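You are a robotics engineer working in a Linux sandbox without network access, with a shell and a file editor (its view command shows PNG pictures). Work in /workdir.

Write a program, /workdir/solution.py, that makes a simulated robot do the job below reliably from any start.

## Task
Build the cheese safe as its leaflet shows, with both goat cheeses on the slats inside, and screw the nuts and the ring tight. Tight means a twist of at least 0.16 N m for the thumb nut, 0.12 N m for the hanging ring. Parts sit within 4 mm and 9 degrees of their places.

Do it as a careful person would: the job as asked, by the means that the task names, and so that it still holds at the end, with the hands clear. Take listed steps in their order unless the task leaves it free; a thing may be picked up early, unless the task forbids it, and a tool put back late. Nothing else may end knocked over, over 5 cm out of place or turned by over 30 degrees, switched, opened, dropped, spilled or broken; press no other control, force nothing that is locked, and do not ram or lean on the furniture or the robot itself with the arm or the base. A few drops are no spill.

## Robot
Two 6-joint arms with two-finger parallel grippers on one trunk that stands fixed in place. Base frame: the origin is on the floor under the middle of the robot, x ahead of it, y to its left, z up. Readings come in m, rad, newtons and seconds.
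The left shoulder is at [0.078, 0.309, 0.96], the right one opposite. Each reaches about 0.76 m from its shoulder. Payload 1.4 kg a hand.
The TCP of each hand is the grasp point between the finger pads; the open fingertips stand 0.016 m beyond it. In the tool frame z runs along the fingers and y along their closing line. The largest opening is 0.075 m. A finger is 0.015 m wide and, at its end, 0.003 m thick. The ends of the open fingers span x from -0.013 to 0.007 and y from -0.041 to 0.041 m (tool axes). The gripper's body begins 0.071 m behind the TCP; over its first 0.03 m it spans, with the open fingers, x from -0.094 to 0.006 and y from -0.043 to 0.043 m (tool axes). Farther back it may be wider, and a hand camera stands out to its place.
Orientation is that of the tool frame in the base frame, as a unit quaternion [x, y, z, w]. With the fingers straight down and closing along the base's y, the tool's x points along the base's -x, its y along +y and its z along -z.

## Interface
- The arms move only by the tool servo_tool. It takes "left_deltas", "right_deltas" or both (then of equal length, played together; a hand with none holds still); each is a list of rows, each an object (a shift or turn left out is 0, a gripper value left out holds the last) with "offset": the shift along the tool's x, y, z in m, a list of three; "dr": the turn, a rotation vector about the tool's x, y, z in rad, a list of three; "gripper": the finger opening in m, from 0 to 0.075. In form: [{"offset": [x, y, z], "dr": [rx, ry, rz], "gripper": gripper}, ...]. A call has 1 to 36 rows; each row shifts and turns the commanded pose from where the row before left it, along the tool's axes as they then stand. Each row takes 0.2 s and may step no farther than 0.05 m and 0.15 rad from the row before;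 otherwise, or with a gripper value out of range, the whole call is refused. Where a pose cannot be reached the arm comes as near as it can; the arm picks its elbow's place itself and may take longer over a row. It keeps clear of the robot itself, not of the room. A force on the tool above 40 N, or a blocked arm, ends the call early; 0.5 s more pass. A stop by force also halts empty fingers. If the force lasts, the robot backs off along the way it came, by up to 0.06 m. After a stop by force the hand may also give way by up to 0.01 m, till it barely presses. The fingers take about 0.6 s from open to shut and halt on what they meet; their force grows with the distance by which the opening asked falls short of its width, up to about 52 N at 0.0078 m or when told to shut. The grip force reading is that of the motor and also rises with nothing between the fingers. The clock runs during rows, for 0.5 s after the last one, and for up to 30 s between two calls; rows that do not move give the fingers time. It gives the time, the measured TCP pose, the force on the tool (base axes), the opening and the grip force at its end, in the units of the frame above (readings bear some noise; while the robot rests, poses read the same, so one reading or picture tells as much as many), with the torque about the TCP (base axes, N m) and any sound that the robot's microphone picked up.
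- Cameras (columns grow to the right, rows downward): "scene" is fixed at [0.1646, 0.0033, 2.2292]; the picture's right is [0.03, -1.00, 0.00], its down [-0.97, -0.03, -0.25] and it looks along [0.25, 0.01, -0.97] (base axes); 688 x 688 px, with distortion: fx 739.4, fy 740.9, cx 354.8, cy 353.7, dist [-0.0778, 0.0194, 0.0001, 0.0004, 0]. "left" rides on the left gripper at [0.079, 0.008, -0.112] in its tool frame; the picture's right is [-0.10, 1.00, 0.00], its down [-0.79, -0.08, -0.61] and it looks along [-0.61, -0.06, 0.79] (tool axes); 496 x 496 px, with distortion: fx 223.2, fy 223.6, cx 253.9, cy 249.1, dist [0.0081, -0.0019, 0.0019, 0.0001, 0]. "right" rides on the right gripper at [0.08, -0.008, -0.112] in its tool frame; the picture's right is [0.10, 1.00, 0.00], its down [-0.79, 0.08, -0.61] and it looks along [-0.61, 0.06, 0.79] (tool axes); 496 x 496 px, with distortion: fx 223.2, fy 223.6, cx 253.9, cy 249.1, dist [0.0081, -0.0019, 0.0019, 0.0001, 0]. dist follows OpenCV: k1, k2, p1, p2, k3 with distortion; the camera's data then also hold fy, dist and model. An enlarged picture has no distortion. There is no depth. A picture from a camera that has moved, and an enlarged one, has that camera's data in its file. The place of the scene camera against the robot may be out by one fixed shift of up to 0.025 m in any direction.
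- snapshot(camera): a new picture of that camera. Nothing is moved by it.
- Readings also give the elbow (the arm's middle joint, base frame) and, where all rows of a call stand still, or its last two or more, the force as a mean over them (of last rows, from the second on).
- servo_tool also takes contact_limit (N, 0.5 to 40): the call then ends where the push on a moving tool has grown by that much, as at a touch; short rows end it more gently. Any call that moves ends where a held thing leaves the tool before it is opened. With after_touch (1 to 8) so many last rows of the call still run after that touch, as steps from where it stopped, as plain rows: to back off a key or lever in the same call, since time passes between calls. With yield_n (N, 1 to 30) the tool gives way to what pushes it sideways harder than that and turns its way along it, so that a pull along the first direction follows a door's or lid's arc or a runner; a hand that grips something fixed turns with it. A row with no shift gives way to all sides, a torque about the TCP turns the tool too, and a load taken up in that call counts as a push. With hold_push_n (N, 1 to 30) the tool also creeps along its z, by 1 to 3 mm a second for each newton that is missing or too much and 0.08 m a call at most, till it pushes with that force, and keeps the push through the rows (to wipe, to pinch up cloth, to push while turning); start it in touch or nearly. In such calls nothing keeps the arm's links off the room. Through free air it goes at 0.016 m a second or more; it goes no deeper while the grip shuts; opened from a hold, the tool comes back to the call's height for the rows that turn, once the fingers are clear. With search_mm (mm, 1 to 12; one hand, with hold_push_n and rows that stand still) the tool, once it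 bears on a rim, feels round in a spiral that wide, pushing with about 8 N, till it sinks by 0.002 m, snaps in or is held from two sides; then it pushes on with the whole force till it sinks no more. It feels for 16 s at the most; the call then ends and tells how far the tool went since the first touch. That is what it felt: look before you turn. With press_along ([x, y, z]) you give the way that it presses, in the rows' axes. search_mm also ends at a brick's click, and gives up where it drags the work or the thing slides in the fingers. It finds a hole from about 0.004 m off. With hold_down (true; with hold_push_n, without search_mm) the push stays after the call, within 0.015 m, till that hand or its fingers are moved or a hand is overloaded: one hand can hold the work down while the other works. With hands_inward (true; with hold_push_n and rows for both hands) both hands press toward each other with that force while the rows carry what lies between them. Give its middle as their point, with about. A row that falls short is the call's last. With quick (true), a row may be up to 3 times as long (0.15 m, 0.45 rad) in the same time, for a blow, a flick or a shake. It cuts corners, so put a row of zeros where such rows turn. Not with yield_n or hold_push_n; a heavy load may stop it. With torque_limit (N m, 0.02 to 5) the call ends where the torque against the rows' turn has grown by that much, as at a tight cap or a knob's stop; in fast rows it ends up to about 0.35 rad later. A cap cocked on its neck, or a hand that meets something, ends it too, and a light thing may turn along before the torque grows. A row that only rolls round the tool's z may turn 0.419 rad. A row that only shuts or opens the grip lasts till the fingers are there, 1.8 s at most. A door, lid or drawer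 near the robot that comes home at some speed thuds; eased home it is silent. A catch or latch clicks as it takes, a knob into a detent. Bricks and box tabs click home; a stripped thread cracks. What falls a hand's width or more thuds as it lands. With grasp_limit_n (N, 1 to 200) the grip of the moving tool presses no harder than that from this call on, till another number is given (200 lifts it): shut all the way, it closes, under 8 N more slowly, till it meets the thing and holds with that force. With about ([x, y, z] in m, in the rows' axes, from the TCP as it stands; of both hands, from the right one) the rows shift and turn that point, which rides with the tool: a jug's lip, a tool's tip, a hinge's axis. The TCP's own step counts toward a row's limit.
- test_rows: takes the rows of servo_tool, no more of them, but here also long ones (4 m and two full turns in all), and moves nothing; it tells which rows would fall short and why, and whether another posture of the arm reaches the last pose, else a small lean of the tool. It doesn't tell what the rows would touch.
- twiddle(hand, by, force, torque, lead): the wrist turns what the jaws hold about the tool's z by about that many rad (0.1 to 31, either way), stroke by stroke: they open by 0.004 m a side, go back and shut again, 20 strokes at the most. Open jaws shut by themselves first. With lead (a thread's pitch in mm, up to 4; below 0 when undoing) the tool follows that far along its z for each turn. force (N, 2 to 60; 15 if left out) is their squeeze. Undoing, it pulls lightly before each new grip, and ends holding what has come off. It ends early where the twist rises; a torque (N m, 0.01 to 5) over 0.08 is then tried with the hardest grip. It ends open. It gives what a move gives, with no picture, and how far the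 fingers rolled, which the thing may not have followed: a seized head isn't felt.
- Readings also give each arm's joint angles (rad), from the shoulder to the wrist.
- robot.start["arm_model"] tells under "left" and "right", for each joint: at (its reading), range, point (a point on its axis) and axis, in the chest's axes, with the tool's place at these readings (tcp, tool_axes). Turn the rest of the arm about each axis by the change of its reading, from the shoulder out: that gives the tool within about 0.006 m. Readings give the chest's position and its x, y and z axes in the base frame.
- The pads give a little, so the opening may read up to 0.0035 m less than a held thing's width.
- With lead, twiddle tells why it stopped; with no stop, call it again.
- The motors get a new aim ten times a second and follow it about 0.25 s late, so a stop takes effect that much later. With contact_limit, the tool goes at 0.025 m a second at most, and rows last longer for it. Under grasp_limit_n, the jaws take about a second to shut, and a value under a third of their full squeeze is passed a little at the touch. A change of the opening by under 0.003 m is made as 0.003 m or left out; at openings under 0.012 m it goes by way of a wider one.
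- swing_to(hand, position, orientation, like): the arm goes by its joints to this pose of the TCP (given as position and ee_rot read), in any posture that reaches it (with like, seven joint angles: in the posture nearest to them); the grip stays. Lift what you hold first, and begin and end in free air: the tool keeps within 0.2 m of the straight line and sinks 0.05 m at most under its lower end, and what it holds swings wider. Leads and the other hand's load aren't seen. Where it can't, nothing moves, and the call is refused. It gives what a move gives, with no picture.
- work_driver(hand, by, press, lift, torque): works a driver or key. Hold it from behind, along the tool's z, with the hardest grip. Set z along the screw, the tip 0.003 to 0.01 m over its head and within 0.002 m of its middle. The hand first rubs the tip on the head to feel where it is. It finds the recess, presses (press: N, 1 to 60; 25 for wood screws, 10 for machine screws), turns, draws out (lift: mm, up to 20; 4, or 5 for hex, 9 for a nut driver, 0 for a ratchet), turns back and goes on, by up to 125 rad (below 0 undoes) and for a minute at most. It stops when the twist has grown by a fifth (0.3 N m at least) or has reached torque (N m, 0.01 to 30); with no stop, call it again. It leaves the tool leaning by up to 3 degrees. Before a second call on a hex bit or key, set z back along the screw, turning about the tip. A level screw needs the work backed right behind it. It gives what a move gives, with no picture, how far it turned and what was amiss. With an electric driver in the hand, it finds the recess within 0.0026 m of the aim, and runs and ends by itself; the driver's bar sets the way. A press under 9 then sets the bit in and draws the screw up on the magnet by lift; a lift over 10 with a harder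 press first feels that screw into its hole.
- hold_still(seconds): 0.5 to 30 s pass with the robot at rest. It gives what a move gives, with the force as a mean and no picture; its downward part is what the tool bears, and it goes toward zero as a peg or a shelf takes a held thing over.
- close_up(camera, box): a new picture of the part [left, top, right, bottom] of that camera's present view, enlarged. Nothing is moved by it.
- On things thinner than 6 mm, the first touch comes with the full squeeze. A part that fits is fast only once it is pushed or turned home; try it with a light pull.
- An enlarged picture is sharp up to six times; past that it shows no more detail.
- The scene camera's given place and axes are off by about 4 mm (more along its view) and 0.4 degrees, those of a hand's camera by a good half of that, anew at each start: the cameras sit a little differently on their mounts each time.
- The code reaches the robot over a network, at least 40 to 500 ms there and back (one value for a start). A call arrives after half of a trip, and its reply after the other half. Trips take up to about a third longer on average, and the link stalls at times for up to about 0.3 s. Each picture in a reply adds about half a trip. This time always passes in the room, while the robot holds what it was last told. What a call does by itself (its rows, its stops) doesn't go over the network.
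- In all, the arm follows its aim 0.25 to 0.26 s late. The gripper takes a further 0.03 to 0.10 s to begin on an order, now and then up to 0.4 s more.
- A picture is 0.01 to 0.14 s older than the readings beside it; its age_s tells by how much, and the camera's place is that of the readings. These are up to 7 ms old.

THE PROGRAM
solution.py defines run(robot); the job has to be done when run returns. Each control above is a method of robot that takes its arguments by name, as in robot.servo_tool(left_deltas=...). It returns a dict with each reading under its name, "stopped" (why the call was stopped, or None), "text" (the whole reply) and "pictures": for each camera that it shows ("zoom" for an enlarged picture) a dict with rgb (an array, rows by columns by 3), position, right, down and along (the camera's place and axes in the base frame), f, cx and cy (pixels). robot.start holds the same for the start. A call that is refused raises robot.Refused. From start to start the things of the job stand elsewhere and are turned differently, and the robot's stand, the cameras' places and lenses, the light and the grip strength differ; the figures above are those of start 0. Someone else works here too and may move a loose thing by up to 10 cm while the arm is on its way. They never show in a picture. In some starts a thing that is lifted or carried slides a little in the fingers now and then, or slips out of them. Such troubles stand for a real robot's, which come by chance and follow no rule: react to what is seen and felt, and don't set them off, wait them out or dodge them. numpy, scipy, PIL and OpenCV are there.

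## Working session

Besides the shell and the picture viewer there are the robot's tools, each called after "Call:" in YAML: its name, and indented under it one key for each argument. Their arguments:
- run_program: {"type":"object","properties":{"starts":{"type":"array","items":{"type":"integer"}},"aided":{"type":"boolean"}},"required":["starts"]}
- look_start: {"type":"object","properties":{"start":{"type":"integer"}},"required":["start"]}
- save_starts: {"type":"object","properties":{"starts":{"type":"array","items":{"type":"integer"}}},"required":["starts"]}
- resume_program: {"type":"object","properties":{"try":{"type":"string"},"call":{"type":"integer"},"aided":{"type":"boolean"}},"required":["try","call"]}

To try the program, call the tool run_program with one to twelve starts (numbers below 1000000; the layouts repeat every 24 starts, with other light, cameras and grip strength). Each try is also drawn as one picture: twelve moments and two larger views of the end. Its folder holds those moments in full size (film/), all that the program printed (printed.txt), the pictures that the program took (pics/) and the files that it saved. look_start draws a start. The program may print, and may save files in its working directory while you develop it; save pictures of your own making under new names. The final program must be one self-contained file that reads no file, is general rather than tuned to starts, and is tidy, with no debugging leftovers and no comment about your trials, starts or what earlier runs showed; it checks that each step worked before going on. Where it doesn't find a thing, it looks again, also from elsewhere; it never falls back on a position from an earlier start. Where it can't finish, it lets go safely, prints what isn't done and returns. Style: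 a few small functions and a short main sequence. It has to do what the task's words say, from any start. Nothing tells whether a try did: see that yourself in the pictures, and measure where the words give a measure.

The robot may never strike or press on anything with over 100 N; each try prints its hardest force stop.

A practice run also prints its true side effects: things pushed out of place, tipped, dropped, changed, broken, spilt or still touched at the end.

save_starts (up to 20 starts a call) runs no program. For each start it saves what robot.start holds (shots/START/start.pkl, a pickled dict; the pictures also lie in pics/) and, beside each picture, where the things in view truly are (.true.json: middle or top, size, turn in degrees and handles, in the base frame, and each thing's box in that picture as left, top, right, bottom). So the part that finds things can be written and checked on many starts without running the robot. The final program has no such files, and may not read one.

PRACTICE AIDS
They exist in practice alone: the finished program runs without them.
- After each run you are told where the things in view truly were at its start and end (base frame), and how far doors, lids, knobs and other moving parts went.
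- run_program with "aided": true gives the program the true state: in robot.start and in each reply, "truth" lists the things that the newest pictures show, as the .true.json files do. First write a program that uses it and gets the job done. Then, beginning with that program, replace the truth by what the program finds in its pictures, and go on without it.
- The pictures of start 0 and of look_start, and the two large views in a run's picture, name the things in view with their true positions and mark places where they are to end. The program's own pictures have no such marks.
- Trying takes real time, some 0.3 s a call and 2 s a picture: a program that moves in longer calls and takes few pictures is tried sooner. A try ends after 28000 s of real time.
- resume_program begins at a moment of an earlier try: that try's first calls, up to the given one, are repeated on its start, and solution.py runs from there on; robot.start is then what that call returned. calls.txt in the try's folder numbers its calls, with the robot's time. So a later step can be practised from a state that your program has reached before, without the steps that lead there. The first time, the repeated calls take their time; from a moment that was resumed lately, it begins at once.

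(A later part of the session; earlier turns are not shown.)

View /workdir/tmp/a.png

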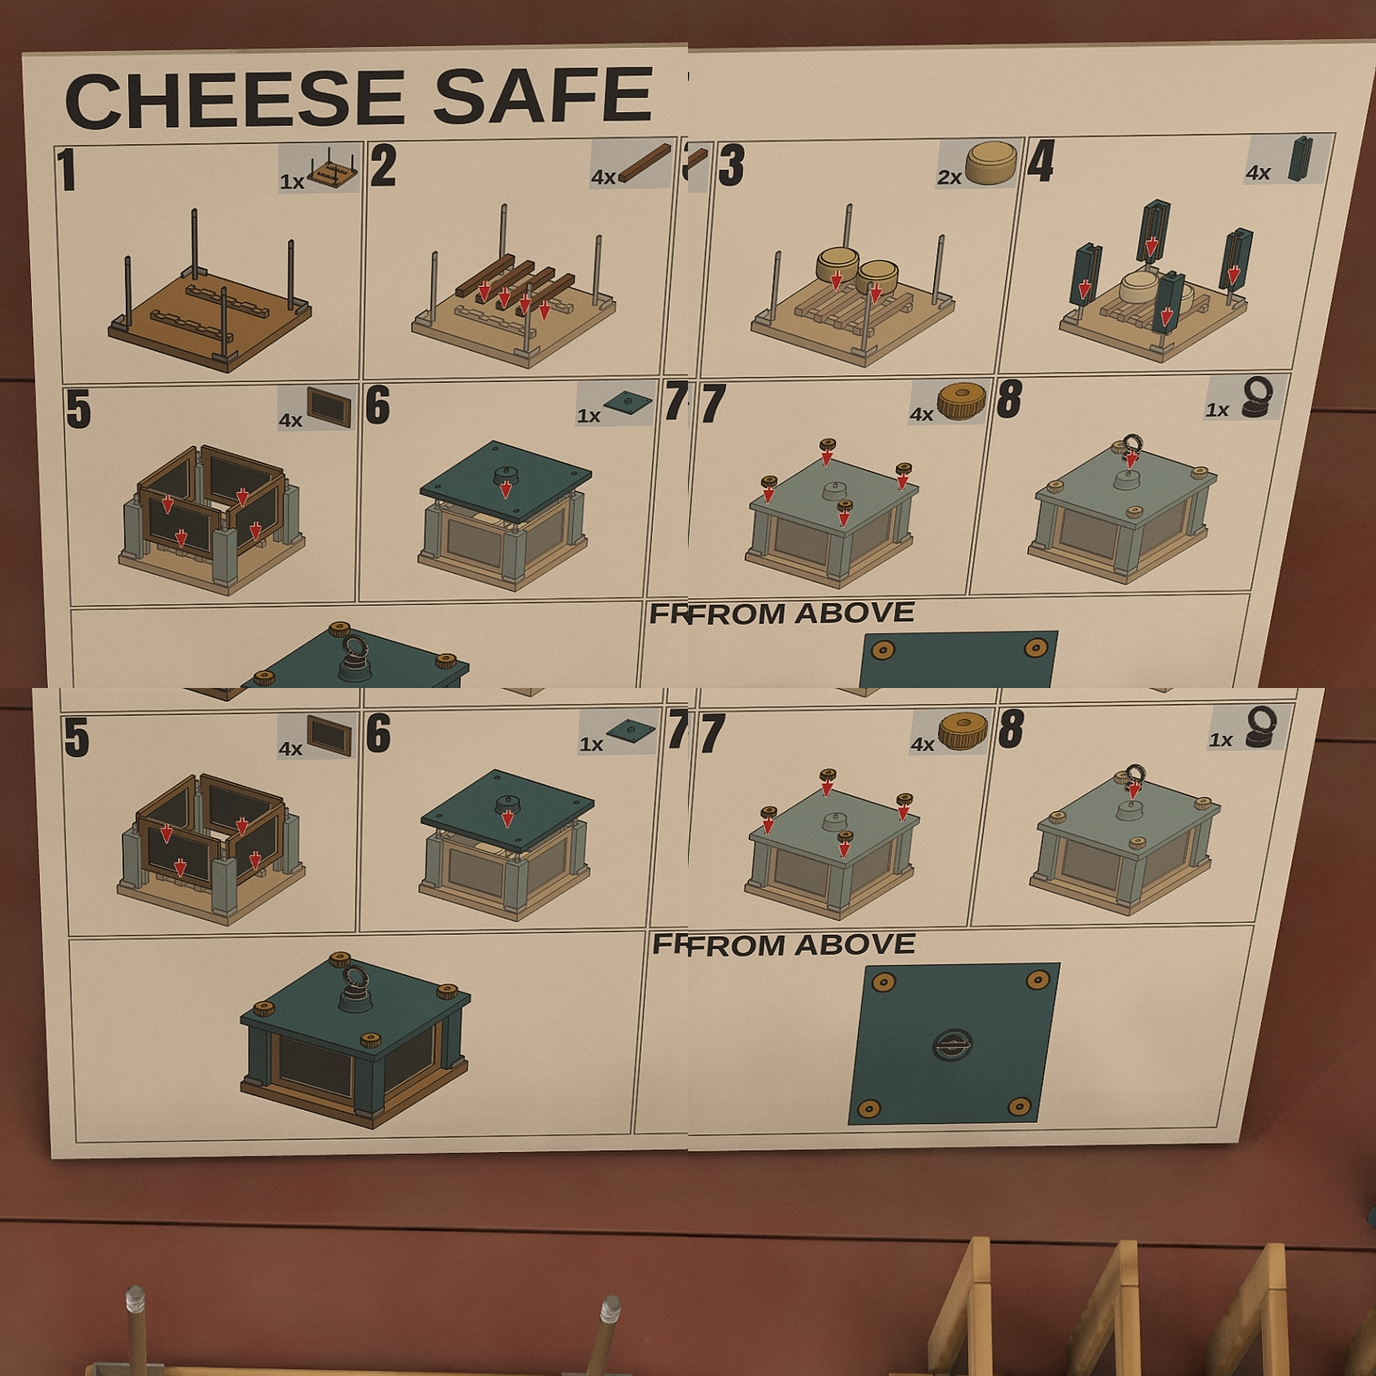

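View /workdir/tmp/b.png

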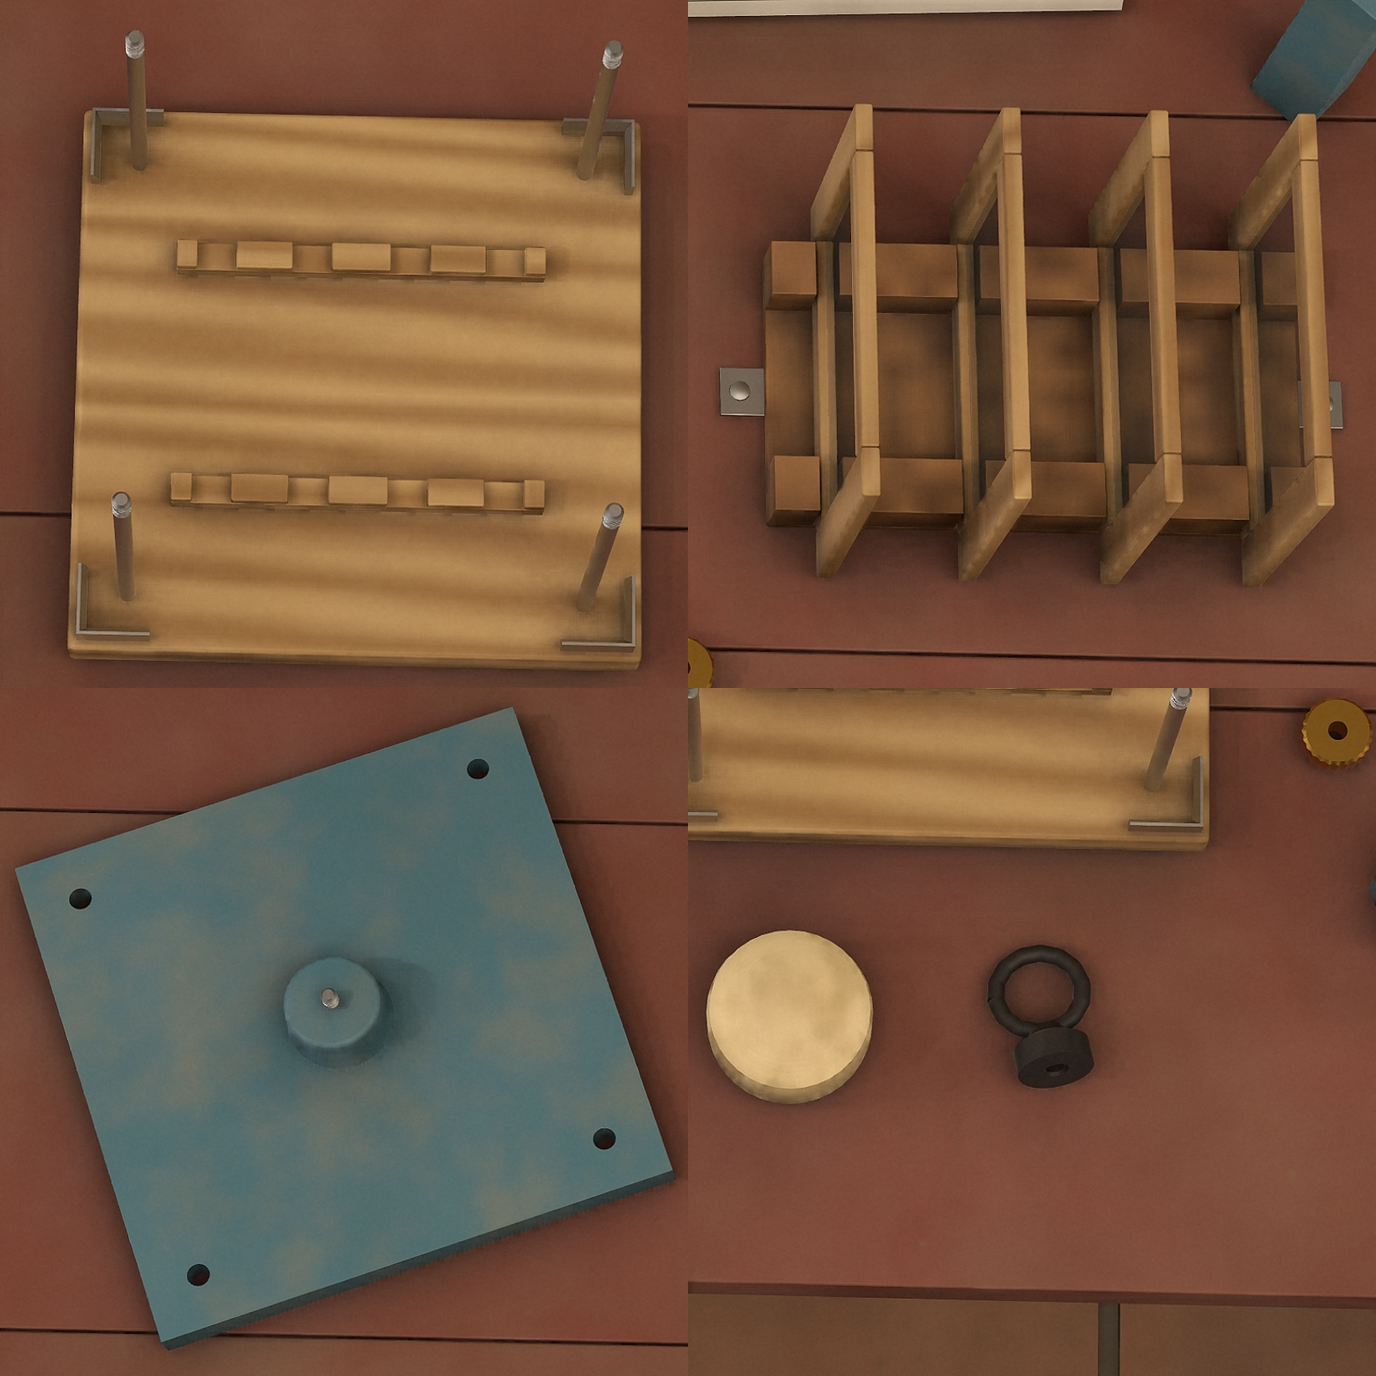

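View /workdir/tmp/c.png

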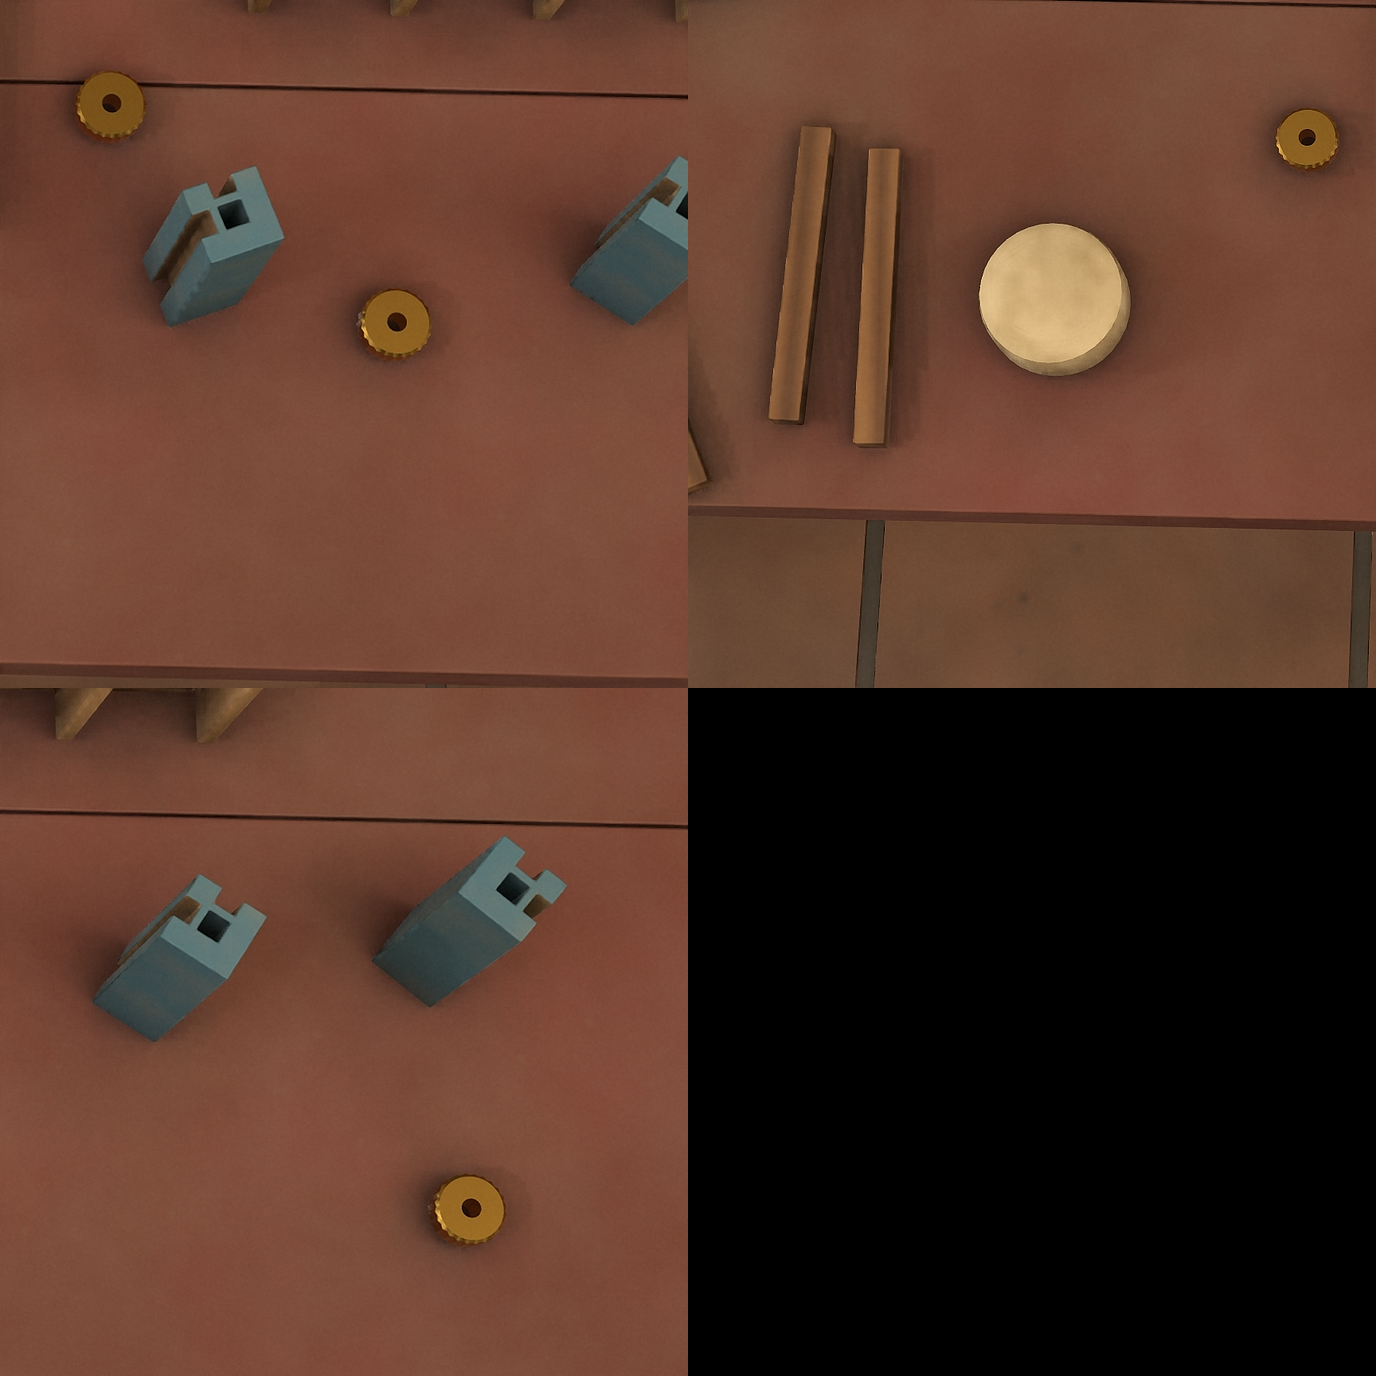

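```bash
cd /workdir; python3 -c "
from PIL import Image, ImageDraw
for g in range(4):
    W=Image.new('RGB',(3*688,2*688))
    for i in range(6):
        s=g*6+i
        im=Image.open(f'shots/{s}/pics/000_scene.png')
        ImageDraw.Draw(im).text((5,5),str(s),fill='yellow')
        W.paste(im,((i%3)*688,(i//3)*688))
    W.resize((1720,1147)).save(f'tmp/m{g}.png')
"
python3 -c "
import json,pickle,numpy as np
for s in range(24):
    d=pickle.load(open(f'shots/{s}/start.pkl','rb'))
    p=d['pictures']['scene']
    print(s,p['position'],p['along'],p['f'],p['dist'][:2],d['pictures']['left']['f'],d['left_position'],d['right_position'],d['chest position'])
for s in range(24):
    T={}
    for c in ['scene','left','right']:
        for t in json.load(open(f'shots/{s}/pics/000_{c}.true.json'))['things']:
            T[(t['name'],tuple(t['centre']))]=t
    print(s)
    for n in sorted(set(k[0] for k in T)):
        print('   ',n,[ (t['centre'][0],t['centre'][1],t['yaw'],t['tilt']) if t['tilt'] else (t['centre'][0],t['centre'][1],t['yaw']) for k,t in T.items() if k[0]==n], [t['size'] for k,t in T.items() if k[0]==n][0], [t['foot_top_z'] for k,t in T.items() if k[0]==n][0])
" > tmp/o.txt; head -100 tmp/o.txt
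```

```text
0 [0.1646 0.0033 2.2292] [ 0.248   0.0074 -0.9687] 739.4 [-0.0778  0.0194] 223.2 [0.2788, 0.4332, 1.0065] [0.2382, -0.4858, 0.9626] [0.0002, -0.0, 0.9599]
1 [-0.0422 -0.4114  2.1533] [ 0.3443  0.1414 -0.9282] 781.1 [-0.0778  0.0194] 223.2 [0.2738, -0.0034, 0.9855] [0.2625, -0.295, 0.9637] [-0.0002, -0.0001, 0.9599]
2 [ 0.3483 -0.0229  1.9064] [ 0.124   0.0232 -0.992 ] 665.4 [-0.0778  0.0194] 223.2 [0.3221, 0.088, 0.9639] [0.2411, -0.4835, 1.0287] [0.0002, 0.0002, 0.9599]
3 [ 0.4039 -0.39    1.8254] [ 0.0829  0.2803 -0.9563] 544.4 [-0.0778  0.0194] 223.2 [0.2665, 0.0592, 0.9949] [0.3189, -0.2325, 1.0215] [-0.0001, 0.0, 0.9601]
4 [ 0.2774 -0.034   1.8874] [ 0.1608 -0.0013 -0.987 ] 558.3 [-0.0778  0.0194] 223.2 [0.265, 0.0649, 1.0155] [0.2377, -0.487, 1.0009] [0.0001, -0.0001, 0.96]
5 [ 0.2877 -0.3521  1.8672] [ 0.1797  0.2406 -0.9538] 657.7 [-0.0778  0.0194] 223.2 [0.3103, 0.1238, 0.9638] [0.2458, -0.4795, 0.9633] [-0.0, -0.0, 0.9601]
6 [ 0.384  -0.2112  1.868 ] [ 0.0953  0.1203 -0.9882] 585.5 [-0.0778  0.0194] 223.2 [0.2816, 0.4308, 1.011] [0.2347, -0.4898, 0.9636] [-0.0, -0.0, 0.96]
7 [ 0.3552 -0.3799  1.8696] [ 0.0907  0.2223 -0.9707] 595.7 [-0.0778  0.0194] 223.2 [0.2706, 0.0434, 0.9637] [0.3151, -0.2379, 1.0115] [0.0001, -0.0, 0.96]
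8 [0.2592 0.1915 1.8341] [ 0.2086 -0.169  -0.9633] 652.9 [-0.0778  0.0194] 223.2 [0.2766, 0.438, 0.9857] [0.2412, -0.4826, 0.9636] [0.0001, 0.0, 0.96]
9 [ 0.3342 -0.2005  1.9092] [ 0.1301  0.1304 -0.9829] 663.9 [-0.0778  0.0194] 223.2 [0.267, 0.0563, 0.964] [0.2462, -0.4835, 0.964] [0.0001, -0.0001, 0.9599]
10 [0.2125 0.1539 2.1861] [ 0.1663 -0.0986 -0.9811] 818.8 [-0.0778  0.0194] 223.2 [0.2678, 0.0526, 0.9915] [0.3293, -0.2178, 0.9639] [0.0, 0.0, 0.9598]
11 [0.0754 0.3221 2.1218] [ 0.2947 -0.2114 -0.9319] 866.2 [-0.0778  0.0194] 223.2 [0.3108, 0.1199, 0.9935] [0.3478, -0.1876, 0.9637] [0.0001, 0.0002, 0.96]
12 [0.2191 0.3939 2.2002] [ 0.1681 -0.2111 -0.9629] 783.3 [-0.0778  0.0194] 223.2 [0.3162, 0.1076, 0.9639] [0.266, -0.4565, 0.9632] [0.0, -0.0002, 0.9599]
13 [0.2876 0.1475 1.8886] [ 0.0969 -0.1821 -0.9785] 553.5 [-0.0778  0.0194] 223.2 [0.316, 0.1077, 0.9884] [0.237, -0.4872, 1.018] [-0.0001, 0.0001, 0.96]
14 [ 0.3043 -0.1487  1.8618] [ 0.1197  0.1295 -0.9843] 559.3 [-0.0778  0.0194] 223.2 [0.2861, 0.4202, 0.9618] [0.3278, -0.2208, 0.9639] [-0.0, 0.0002, 0.9598]
15 [ 0.2308 -0.027   1.8603] [ 0.2399 -0.0437 -0.9698] 662.5 [-0.0778  0.0194] 223.2 [0.2722, 0.0163, 0.9924] [0.2161, -0.5089, 0.9636] [0.0001, -0.0, 0.9602]
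16 [0.286  0.9985 1.8221] [ 0.158  -0.6608 -0.7338] 792.8 [-0.0778  0.0194] 223.2 [0.2746, 0.4448, 0.9632] [0.2463, -0.4784, 1.0] [-0.0001, 0.0001, 0.9599]
17 [0.3404 0.1472 1.8654] [ 0.1713 -0.121  -0.9777] 656.2 [-0.0778  0.0194] 223.2 [0.3019, 0.1421, 0.9639] [0.2509, -0.4692, 1.0106] [0.0, -0.0, 0.96]
18 [0.232  0.4151 2.1799] [ 0.1561 -0.281  -0.9469] 700.8 [-0.0778  0.0194] 223.2 [0.2727, 0.0222, 0.9639] [0.2685, -0.5803, 0.9641] [-0.0, 0.0001, 0.9601]
19 [0.4044 0.207  1.827 ] [ 0.1213 -0.1503 -0.9812] 612.6 [-0.0778  0.0194] 223.2 [0.2679, 0.4509, 1.0229] [0.3388, -0.2023, 0.9638] [0.0002, 0.0001, 0.96]
20 [ 0.3944 -0.4232  1.8138] [ 0.1024  0.2705 -0.9572] 548.2 [-0.0778  0.0194] 223.2 [0.2732, 0.0201, 0.9639] [0.3113, -0.3124, 1.031] [0.0001, 0.0001, 0.9599]
21 [ 0.3887 -0.1306  1.8695] [ 0.1072  0.088  -0.9903] 625.1 [-0.0778  0.0194] 223.2 [0.319, 0.1008, 0.964] [0.3532, -0.1771, 0.964] [-0.0002, 0.0, 0.96]
22 [ 0.0722 -0.0316  2.2393] [ 0.2606 -0.0127 -0.9654] 746.9 [-0.0778  0.0194] 223.2 [0.3239, 0.0857, 0.9636] [0.2265, -0.4955, 1.0089] [-0.0001, -0.0001, 0.9601]
23 [ 0.1912 -0.3069  1.8631] [ 0.2369  0.0592 -0.9697] 470.4 [-0.0778  0.0194] 223.2 [0.274, 0.0115, 0.9637] [0.3386, -0.3007, 0.9862] [0.0, 0.0001, 0.9599]
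0
    cheese safe roof [(0.695, 0.301, 111.0)] [0.196, 0.196, 0.037] [0.74, 0.777]
    gauze panel [(0.67, -0.245, 0.0), (0.67, -0.295, 0.0), (0.67, -0.345, 0.0), (0.67, -0.395, 0.0)] [0.139, 0.006, 0.099] [0.744, 0.843]
    grooved post [(0.51, -0.37, -33.0), (0.504, -0.221, 21.0), (0.792, -0.421, -42.0), (0.525, -0.469, -130.0)] [0.026, 0.026, 0.1] [0.74, 0.84]
    oak slat [(0.539, 0.501, 73.0), (0.429, 0.35, -65.0), (0.46, 0.291, -92.0), (0.452, 0.261, -89.0)] [0.012, 0.116, 0.012] [0.74, 0.752]
    small goat cheese [(0.45, 0.192, -99.0), (0.459, -0.006, 61.0)] [0.056, 0.056, 0.034] [0.74, 0.774]
    thumb nut [(0.518, 0.098, -15.0)] [0.024, 0.024, 0.014] [0.74, 0.754]
1
    cheese safe roof [(0.519, 0.107, -91.0)] [0.196, 0.196, 0.037] [0.74, 0.777]
    gauze panel [(0.47, -0.395, 0.0), (0.47, -0.445, 0.0), (0.47, -0.495, 0.0), (0.47, -0.545, 0.0)] [0.139, 0.006, 0.099] [0.744, 0.843]
    grooved post [(0.619, -0.576, -76.0), (0.308, -0.425, 13.0), (0.199, -0.325, -126.0), (0.298, -0.529, 117.0)] [0.026, 0.026, 0.1] [0.74, 0.84]
    oak slat [(0.254, 0.173, -97.0), (0.352, 0.253, 19.0), (0.224, -0.034, 174.0), (0.243, -0.193, 32.0)] [0.012, 0.116, 0.012] [0.74, 0.752]
    small goat cheese [(0.329, 0.043, 123.0), (0.312, -0.058, -89.0)] [0.056, 0.056, 0.034] [0.74, 0.774]
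    thumb nut [(0.241, -0.51, 179.0)] [0.024, 0.024, 0.014] [0.74, 0.754]
2
    cheese safe roof [(0.662, 0.32, -179.0)] [0.196, 0.196, 0.037] [0.74, 0.777]
    gauze panel [(0.67, -0.195, 0.0), (0.67, -0.245, 0.0), (0.67, -0.295, 0.0), (0.67, -0.345, 0.0)] [0.139, 0.006, 0.099] [0.744, 0.843]
    grooved post [(0.45, -0.285, 41.0), (0.474, -0.059, 144.0), (0.4, -0.257, -8.0), (0.434, -0.352, -10.0)] [0.026, 0.026, 0.1] [0.74, 0.84]
    oak slat [(0.447, 0.432, -121.0), (0.456, 0.32, 3.0), (0.603, 0.169, 86.0), (0.424, 0.288, -1.0)] [0.012, 0.116, 0.012] [0.74, 0.752]
    small goat cheese [(0.47, 0.175, -6.0), (0.459, 0.097, 80.0)] [0.056, 0.056, 0.034] [0.74, 0.774]
    thumb nut [(0.515, -0.161, 16.0)] [0.024, 0.024, 0.014] [0.74, 0.754]
3
    cheese safe roof [(0.634, 0.177, -90.0)] [0.196, 0.196, 0.037] [0.74, 0.777]
    gauze panel [(0.62, -0.295, 0.0), (0.62, -0.345, 0.0), (0.62, -0.395, 0.0), (0.62, -0.445, 0.0)] [0.139, 0.006, 0.099] [0.744, 0.843]
    grooved post [(0.415, -0.413, 18.0), (0.539, -0.491, -1.0), (0.532, -0.238, 173.0), (0.718, -0.227, -4.0)] [0.026, 0.026, 0.1] [0.74, 0.84]
    oak slat [(0.55, 0.415, -46.0), (0.413, 0.24, -82.0), (0.519, 0.322, 96.0), (0.559, 0.033, 98.0)] [0.012, 0.116, 0.012] [0.74, 0.752]
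    small goat cheese [(0.416, 0.149, -120.0), (0.397, -0.019, -4.0)] [0.056, 0.056, 0.034] [0.74, 0.774]
    thumb nut [(0.384, 0.314, -145.0)] [0.024, 0.024, 0.014] [0.74, 0.754]
4
    cheese safe roof [(0.638, 0.175, -89.0)] [0.196, 0.196, 0.037] [0.74, 0.777]
    gauze panel [(0.62, -0.245, 0.0), (0.62, -0.295, 0.0), (0.62, -0.345, 0.0), (0.62, -0.395, 0.0)] [0.139, 0.006, 0.099] [0.744, 0.843]
    grooved post [(0.35, -0.21, 177.0), (0.501, -0.271, 92.0), (0.624, -0.528, -23.0), (0.435, -0.215, 12.0)] [0.026, 0.026, 0.1] [0.74, 0.84]
    oak slat [(0.448, 0.459, 152.0), (0.574, 0.42, 156.0), (0.345, 0.281, -175.0), (0.484, 0.288, 166.0)] [0.012, 0.116, 0.012] [0.74, 0.752]
    small goat cheese [(0.395, 0.102, -108.0), (0.4, 0.008, 104.0)] [0.056, 0.056, 0.034] [0.74, 0.774]
    thumb nut [(0.404, 0.19, 17.0)] [0.024, 0.024, 0.014] [0.74, 0.754]
5
    cheese safe roof [(0.694, 0.149, -163.0)] [0.196, 0.196, 0.037] [0.74, 0.777]
    gauze panel [(0.67, -0.295, 0.0), (0.67, -0.345, 0.0), (0.67, -0.395, 0.0), (0.67, -0.445, 0.0)] [0.139, 0.006, 0.099] [0.744, 0.843]
    grooved post [(0.44, -0.133, -106.0), (0.53, -0.439, 58.0), (0.427, -0.29, 17.0), (0.452, -0.375, 32.0)] [0.026, 0.026, 0.1] [0.74, 0.84]
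    oak slat [(0.565, 0.348, -111.0), (0.391, 0.225, 8.0), (0.49, 0.182, 123.0), (0.486, 0.068, -132.0)] [0.012, 0.116, 0.012] [0.74, 0.752]
    small goat cheese [(0.454, 0.344, 75.0), (0.468, -0.025, 174.0)] [0.056, 0.056, 0.034] [0.74, 0.774]
    thumb nut [(0.387, 0.094, 69.0)] [0.024, 0.024, 0.014] [0.74, 0.754]
6
    cheese safe roof [(0.677, 0.219, 117.0)] [0.196, 0.196, 0.037] [0.74, 0.777]
    gauze panel [(0.67, -0.295, 0.0), (0.67, -0.345, 0.0), (0.67, -0.395, 0.0), (0.67, -0.445, 0.0)] [0.139, 0.006, 0.099] [0.744, 0.843]
    grooved post [(0.4, -0.315, 98.0), (0.421, -0.437, 169.0), (0.562, -0.263, 120.0), (0.713, -0.532, 167.0)] [0.026, 0.026, 0.1] [0.74, 0.84]
    oak slat [(0.462, 0.31, -91.0), (0.455, 0.392, 109.0), (0.448, 0.221, -91.0), (0.469, 0.176, -100.0)] [0.012, 0.116, 0.012] [0.74, 0.752]
    small goat cheese [(0.433, 0.028, -164.0), (0.45, -0.109, 73.0)] [0.056, 0.056, 0.034] [0.74, 0.774]
    thumb nut [(0.484, -0.266, 48.0)] [0.024, 0.024, 0.014] [0.74, 0.754]
7
    cheese safe roof [(0.741, 0.18, -82.0)] [0.196, 0.196, 0.037] [0.74, 0.777]
    gauze panel [(0.62, -0.345, 0.0), (0.62, -0.395, 0.0), (0.62, -0.445, 0.0), (0.62, -0.495, 0.0)] [0.139, 0.006, 0.099] [0.744, 0.843]
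    grooved post [(0.434, -0.206, 81.0), (0.4, -0.268, 101.0), (0.374, -0.521, -94.0), (0.693, -0.555, 158.0)] [0.026, 0.026, 0.1] [0.74, 0.84]
    oak slat [(0.432, 0.048, 111.0), (0.483, 0.361, 91.0), (0.561, 0.163, 19.0), (0.425, 0.173, -109.0)] [0.012, 0.116, 0.012] [0.74, 0.752]
    small goat cheese [(0.4, 0.261, -49.0), (0.41, -0.047, -177.0)] [0.056, 0.056, 0.034] [0.74, 0.774]
    thumb nut [(0.347, -0.05, 133.0)] [0.024, 0.024, 0.014] [0.74, 0.754]
8
    cheese safe roof [(0.592, 0.2, -85.0)] [0.196, 0.196, 0.037] [0.74, 0.777]
    gauze panel [(0.62, -0.245, 0.0), (0.62, -0.295, 0.0), (0.62, -0.345, 0.0), (0.62, -0.395, 0.0)] [0.139, 0.006, 0.099] [0.744, 0.843]
    grooved post [(0.624, -0.188, 175.0), (0.5, -0.492, 69.0), (0.398, -0.162, -144.0), (0.387, -0.232, 153.0)] [0.026, 0.026, 0.1] [0.74, 0.84]
    oak slat [(0.357, 0.279, 11.0), (0.439, 0.467, 97.0), (0.502, 0.333, -84.0), (0.461, 0.392, -111.0)] [0.012, 0.116, 0.012] [0.74, 0.752]
    small goat cheese [(0.432, 0.229, -156.0), (0.405, 0.028, -111.0)] [0.056, 0.056, 0.034] [0.74, 0.774]
    thumb nut [(0.351, 0.184, 164.0)] [0.024, 0.024, 0.014] [0.74, 0.754]
9
    cheese safe roof [(0.651, 0.176, 176.0)] [0.196, 0.196, 0.037] [0.74, 0.777]
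    gauze panel [(0.62, -0.295, 0.0), (0.62, -0.345, 0.0), (0.62, -0.395, 0.0), (0.62, -0.445, 0.0)] [0.139, 0.006, 0.099] [0.744, 0.843]
    grooved post [(0.5, -0.369, 24.0), (0.454, -0.436, 146.0), (0.494, 0.035, 174.0), (0.501, -0.523, -98.0)] [0.026, 0.026, 0.1] [0.74, 0.84]
    oak slat [(0.515, 0.329, -82.0), (0.451, 0.24, -101.0), (0.419, 0.395, -114.0), (0.445, 0.195, -91.0)] [0.012, 0.116, 0.012] [0.74, 0.752]
    small goat cheese [(0.486, 0.12, 158.0), (0.527, -0.246, 179.0)] [0.056, 0.056, 0.034] [0.74, 0.774]
    thumb nut [(0.368, -0.229, -116.0)] [0.024, 0.024, 0.014] [0.74, 0.754]
10
    cheese safe roof [(0.605, 0.131, -95.0)] [0.196, 0.196, 0.037] [0.74, 0.777]
    gauze panel [(0.62, -0.295, 0.0), (0.62, -0.345, 0.0), (0.62, -0.395, 0.0), (0.62, -0.445, 0.0)] [0.139, 0.006, 0.099] [0.744, 0.843]
    grooved post [(0.429, -0.253, 71.0), (0.388, -0.154, 91.0), (0.57, -0.261, 22.0), (0.456, -0.454, 137.0)] [0.026, 0.026, 0.1] [0.74, 0.84]
    oak slat [(0.425, 0.367, 117.0), (0.634, 0.326, -122.0), (0.423, 0.297, -84.0), (0.421, 0.219, -80.0)] [0.012, 0.116, 0.012] [0.74, 0.752]
    small goat cheese [(0.415, 0.118, -66.0), (0.428, 0.017, -92.0)] [0.056, 0.056, 0.034] [0.74, 0.774]
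```

View /workdir/tmp/m1.png

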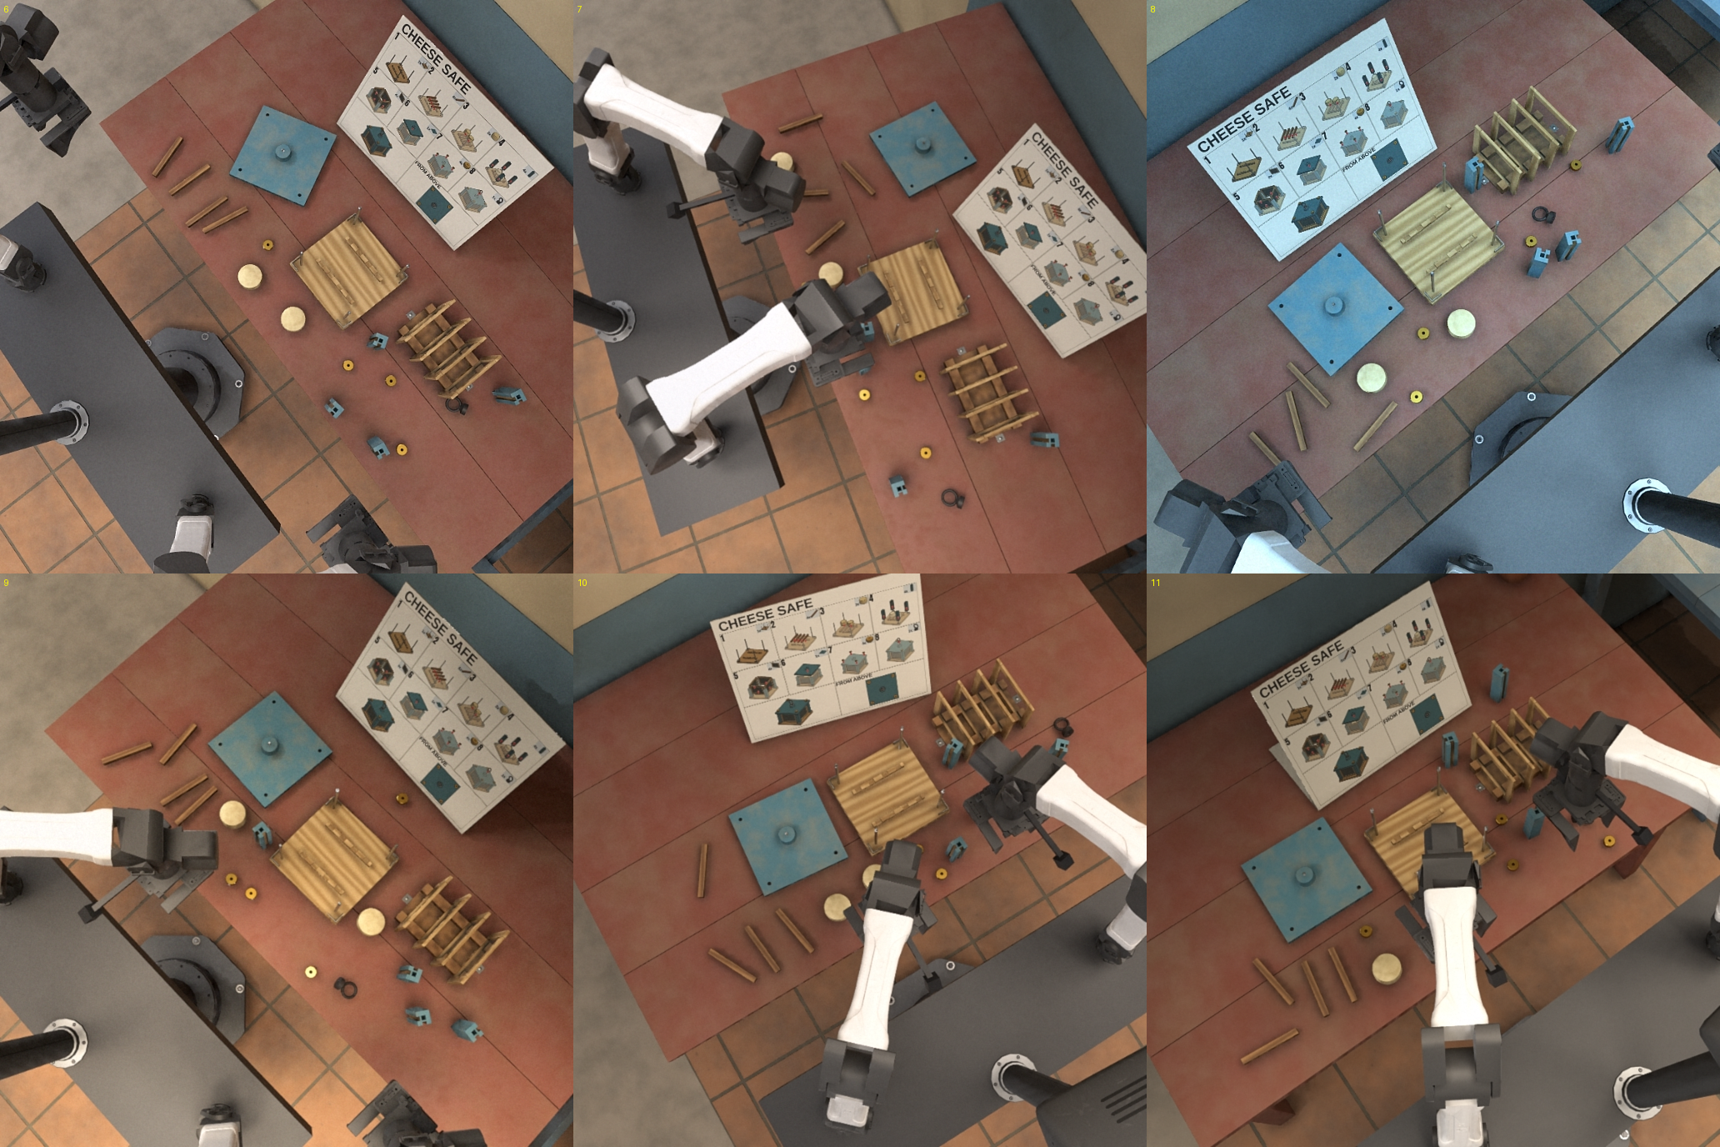

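```bash
cd /workdir; cat > tools.py <<'E'
import numpy as np, cv2, pickle, json
def project(p,P):
    P=np.asarray(P,float); d=P-np.asarray(p['position'])
    z=d@np.asarray(p['along']); x=d@np.asarray(p['right'])/z; y=d@np.asarray(p['down'])/z
    if p.get('dist') is not None:
        k1,k2,p1,p2,k3=p['dist']; r2=x*x+y*y; g=1+k1*r2+k2*r2*r2+k3*r2**3
        x,y=x*g+2*p1*x*y+p2*(r2+2*x*x), y*g+p1*(r2+2*y*y)+2*p2*x*y
    return np.stack([p['f']*x+p['cx'],p.get('fy',p['f'])*y+p['cy']],-1)
def ortho(p,z,x0,x1,y0,y1,res):
    xs=np.arange(x1,x0,-res); ys=np.arange(y1,y0,-res)
    X,Y=np.meshgrid(xs,ys,indexing='ij')
    uv=project(p,np.stack([X,Y,np.full_like(X,z)],-1)).astype(np.float32)
    return cv2.remap(p['rgb'],uv[...,0],uv[...,1],cv2.INTER_LINEAR)
def loadpic(path):
    from PIL import Image
    p=json.load(open(path.replace('.png','.json')))
    for k in ['position','right','down','along']: p[k]=np.array(p[k])
    p['rgb']=np.array(Image.open(path).convert('RGB'))
    return p
E
python3 -c "
from tools import *
from PIL import Image, ImageDraw
for g in range(2):
    W=Image.new('RGB',(3*600,4*375))
    for i in range(12):
        s=g*12+i
        p=pickle.load(open(f'shots/{s}/start.pkl','rb'))['pictures']['scene']
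        im=Image.fromarray(ortho(p,0.74,0.1,0.975,-0.75,0.65,0.0014/0.6))
        ImageDraw.Draw(im).text((5,5),str(s),fill='yellow')
        W.paste(im,((i%3)*600,(i//3)*375))
    W.save(f'tmp/o{g}.png')
"; sed -n 100,200p tmp/o.txt | cut -c1-150 | sed 's/\[0\.[0-9, .]*\] \[.*//' | head -100
```

```text
    small goat cheese [(0.415, 0.118, -66.0), (0.428, 0.017, -92.0)] 
    thumb nut [(0.434, -0.093, -77.0)] 
11
    cheese safe roof [(0.656, 0.246, -91.0)] 
    gauze panel [(0.62, -0.195, 0.0), (0.62, -0.245, 0.0), (0.62, -0.295, 0.0), (0.62, -0.345, 0.0)] 
    grooved post [(0.473, -0.191, -99.0), (0.707, -0.15, 76.0), (0.514, -0.397, -97.0), (0.781, -0.337, -167.0)] 
    oak slat [(0.41, 0.479, -5.0), (0.512, 0.41, -82.0), (0.454, 0.351, -100.0), (0.446, 0.293, -99.0)] 
    small goat cheese [(0.403, 0.218, -33.0), (0.388, 0.096, -78.0)] 
    thumb nut [(0.53, -0.155, -38.0)] 
12
    cheese safe roof [(0.627, 0.364, -73.0)] 
    gauze panel [(0.62, -0.145, 0.0), (0.62, -0.195, 0.0), (0.62, -0.245, 0.0), (0.62, -0.295, 0.0)] 
    grooved post [(0.459, -0.305, -50.0), (0.519, -0.398, -110.0), (0.625, -0.083, 38.0), (0.574, -0.394, -83.0)] 
    oak slat [(0.408, 0.379, 90.0), (0.485, 0.573, -74.0), (0.462, 0.231, -13.0), (0.417, 0.34, -97.0)] 
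    small goat cheese [(0.374, 0.251, 112.0), (0.351, 0.113, -10.0)] 
    thumb nut [(0.415, 0.113, -140.0)] 
13
    cheese safe roof [(0.597, 0.177, 0.0)] 
    gauze panel [(0.62, -0.245, 0.0), (0.62, -0.295, 0.0), (0.62, -0.345, 0.0), (0.62, -0.395, 0.0)] 
    grooved post [(0.43, -0.359, -86.0), (0.497, -0.326, -170.0), (0.724, -0.187, 176.0), (0.59, -0.493, 52.0)] 
    oak slat [(0.39, 0.494, 42.0), (0.435, 0.355, -63.0), (0.525, 0.378, -171.0), (0.357, 0.245, -2.0)] 
    small goat cheese [(0.417, 0.179, 167.0), (0.373, -0.052, 85.0)] 
    thumb nut [(0.418, 0.037, 156.0)] 
14
    cheese safe roof [(0.614, 0.173, -89.0)] 
    gauze panel [(0.62, -0.295, 0.0), (0.62, -0.345, 0.0), (0.62, -0.395, 0.0), (0.62, -0.445, 0.0)] 
    grooved post [(0.393, -0.149, -95.0), (0.376, -0.32, -158.0), (0.437, -0.199, -168.0), (0.459, -0.42, -166.0)] 
    oak slat [(0.515, 0.377, -179.0), (0.438, 0.433, -145.0), (0.424, 0.273, -74.0), (0.405, 0.192, -84.0)] 
    small goat cheese [(0.459, 0.122, 52.0), (0.394, 0.007, -74.0)] 
    thumb nut [(0.408, -0.267, 80.0)] 
15
    cheese safe roof [(0.669, 0.098, 94.0)] 
    gauze panel [(0.62, -0.345, 0.0), (0.62, -0.395, 0.0), (0.62, -0.445, 0.0), (0.62, -0.495, 0.0)] 
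    grooved post [(0.527, -0.306, -165.0), (0.61, -0.298, 7.0, 6), (0.453, -0.329, -105.0), (0.52, -0.404, -8.0)] 
    oak slat [(0.57, 0.299, 116.0), (0.425, 0.274, 141.0), (0.339, 0.28, -4.0), (0.495, 0.089, -15.0)] 
    small goat cheese [(0.391, 0.066, -31.0), (0.359, -0.022, -83.0)] 
    thumb nut [(0.352, -0.225, 1.0)] 
16
    cheese safe roof [(0.616, 0.213, -91.0)] 
    gauze panel [(0.62, -0.245, 0.0), (0.62, -0.295, 0.0), (0.62, -0.345, 0.0), (0.62, -0.395, 0.0)] 
    grooved post [(0.506, -0.224, -120.0), (0.448, -0.197, -155.0), (0.664, -0.186, -143.0), (0.425, -0.142, 74.0)] 
    oak slat [(0.551, 0.399, 19.0), (0.421, 0.47, -167.0), (0.431, 0.342, -59.0), (0.407, 0.255, 66.0)] 
    small goat cheese [(0.459, 0.164, -136.0), (0.36, 0.158, -166.0)] 
    thumb nut [(0.429, 0.076, -14.0)] 
17
    cheese safe roof [(0.631, 0.252, -113.0)] 
    gauze panel [(0.62, -0.245, 0.0), (0.62, -0.295, 0.0), (0.62, -0.345, 0.0), (0.62, -0.395, 0.0)] 
    grooved post [(0.509, -0.215, -161.0), (0.723, -0.38, 100.0), (0.45, -0.259, -70.0), (0.407, -0.346, -147.0)] 
    oak slat [(0.382, 0.375, 30.0), (0.53, 0.454, -104.0), (0.427, 0.289, -96.0), (0.425, 0.235, -92.0)] 
    small goat cheese [(0.425, 0.172, -164.0), (0.396, 0.055, -115.0)] 
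    thumb nut [(0.432, -0.206, 166.0)] 
18
    cheese safe roof [(0.622, 0.14, -92.0)] 
    gauze panel [(0.62, -0.345, 0.0), (0.62, -0.395, 0.0), (0.62, -0.445, 0.0), (0.62, -0.495, 0.0)] 
    grooved post [(0.489, -0.339, -29.0), (0.512, -0.292, -92.0), (0.38, -0.527, -128.0), (0.417, -0.254, 34.0)] 
    oak slat [(0.589, 0.354, -6.0), (0.415, 0.144, -88.0), (0.405, 0.105, -94.0), (0.494, 0.053, 178.0)] 
    small goat cheese [(0.396, 0.343, 99.0), (0.386, -0.034, -114.0)] 
    thumb nut [(0.367, -0.103, 8.0)] 
19
    cheese safe roof [(0.684, 0.242, -85.0)] 
    gauze panel [(0.67, -0.195, 0.0), (0.67, -0.245, 0.0), (0.67, -0.295, 0.0), (0.67, -0.345, 0.0)] 
    grooved post [(0.502, -0.182, 156.0), (0.47, 0.015, -20.0), (0.499, -0.32, 151.0), (0.567, -0.357, 150.0)] 
    oak slat [(0.438, 0.485, -39.0), (0.691, 0.437, 65.0), (0.51, 0.188, 9.0), (0.503, 0.338, -70.0)] 
    small goat cheese [(0.444, 0.209, -84.0), (0.427, 0.114, -90.0)] 
    thumb nut [(0.395, 0.013, -107.0)] 
20
    cheese safe roof [(0.62, 0.091, -91.0)] 
    gauze panel [(0.62, -0.345, 0.0), (0.62, -0.395, 0.0), (0.62, -0.445, 0.0), (0.62, -0.495, 0.0)] 
    grooved post [(0.349, -0.393, -136.0), (0.489, -0.518, -36.0), (0.673, -0.287, 145.0), (0.36, -0.328, -44.0)] 
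    oak slat [(0.681, 0.263, -142.0), (0.384, 0.261, -79.0), (0.412, 0.328, 80.0), (0.485, 0.032, 166.0)] 
    small goat cheese [(0.402, 0.069, 3.0), (0.421, -0.091, -19.0)] 
    thumb nut [(0.362, -0.208, -45.0)] 
21
    cheese safe roof [(0.626, 0.188, -164.0)] 
    gauze panel [(0.62, -0.245, 0.0), (0.62, -0.295, 0.0), (0.62, -0.345, 0.0), (0.62, -0.395, 0.0)] 
    grooved post [(0.423, -0.309, 40.0), (0.746, -0.073, 98.0), (0.722, -0.136, -130.0), (0.373, -0.177, 74.0)] 
    oak slat [(0.559, 0.358, 91.0), (0.357, 0.156, -9.0), (0.43, 0.299, -92.0), (0.412, 0.493, 151.0)] 
    small goat cheese [(0.431, 0.21, 124.0), (0.429, 0.117, -76.0)] 
    thumb nut [(0.43, -0.189, 101.0)] 
22
    cheese safe roof [(0.602, 0.132, -91.0)] 
    gauze panel [(0.62, -0.345, 0.0), (0.62, -0.395, 0.0), (0.62, -0.445, 0.0), (0.62, -0.495, 0.0)] 
    grooved post [(0.361, -0.206, 28.0), (0.508, -0.446, 98.0), (0.401, -0.399, -58.0), (0.375, -0.339, -45.0)] 
    oak slat [(0.585, 0.312, -68.0), (0.46, 0.232, -17.0), (0.359, 0.336, -167.0), (0.398, 0.129, -113.0)] 
    small goat cheese [(0.451, 0.025, -98.0), (0.363, 0.001, -119.0)] 
    thumb nut [(0.614, -0.005, -179.0)] 
23
    cheese safe roof [(0.485, 0.064, -107.0)] 
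    gauze panel [(0.47, -0.395, 0.0), (0.47, -0.445, 0.0), (0.47, -0.495, 0.0), (0.47, -0.545, 0.0)] 
    grooved post [(0.538, -0.658, -108.0), (0.283, -0.341, 95.0), (0.255, -0.249, -176.0), (0.253, -0.398, 52.0)] 
    oak slat [(0.233, 0.267, 31.0), (0.252, 0.13, -97.0), (0.28, -0.073, -101.0), (0.309, 0.038, 12.0)] 
    small goat cheese [(0.351, 0.253, -84.0), (0.573, -0.143, -96.0)] 
    thumb nut [(0.172, -0.053, 49.0)] 
```

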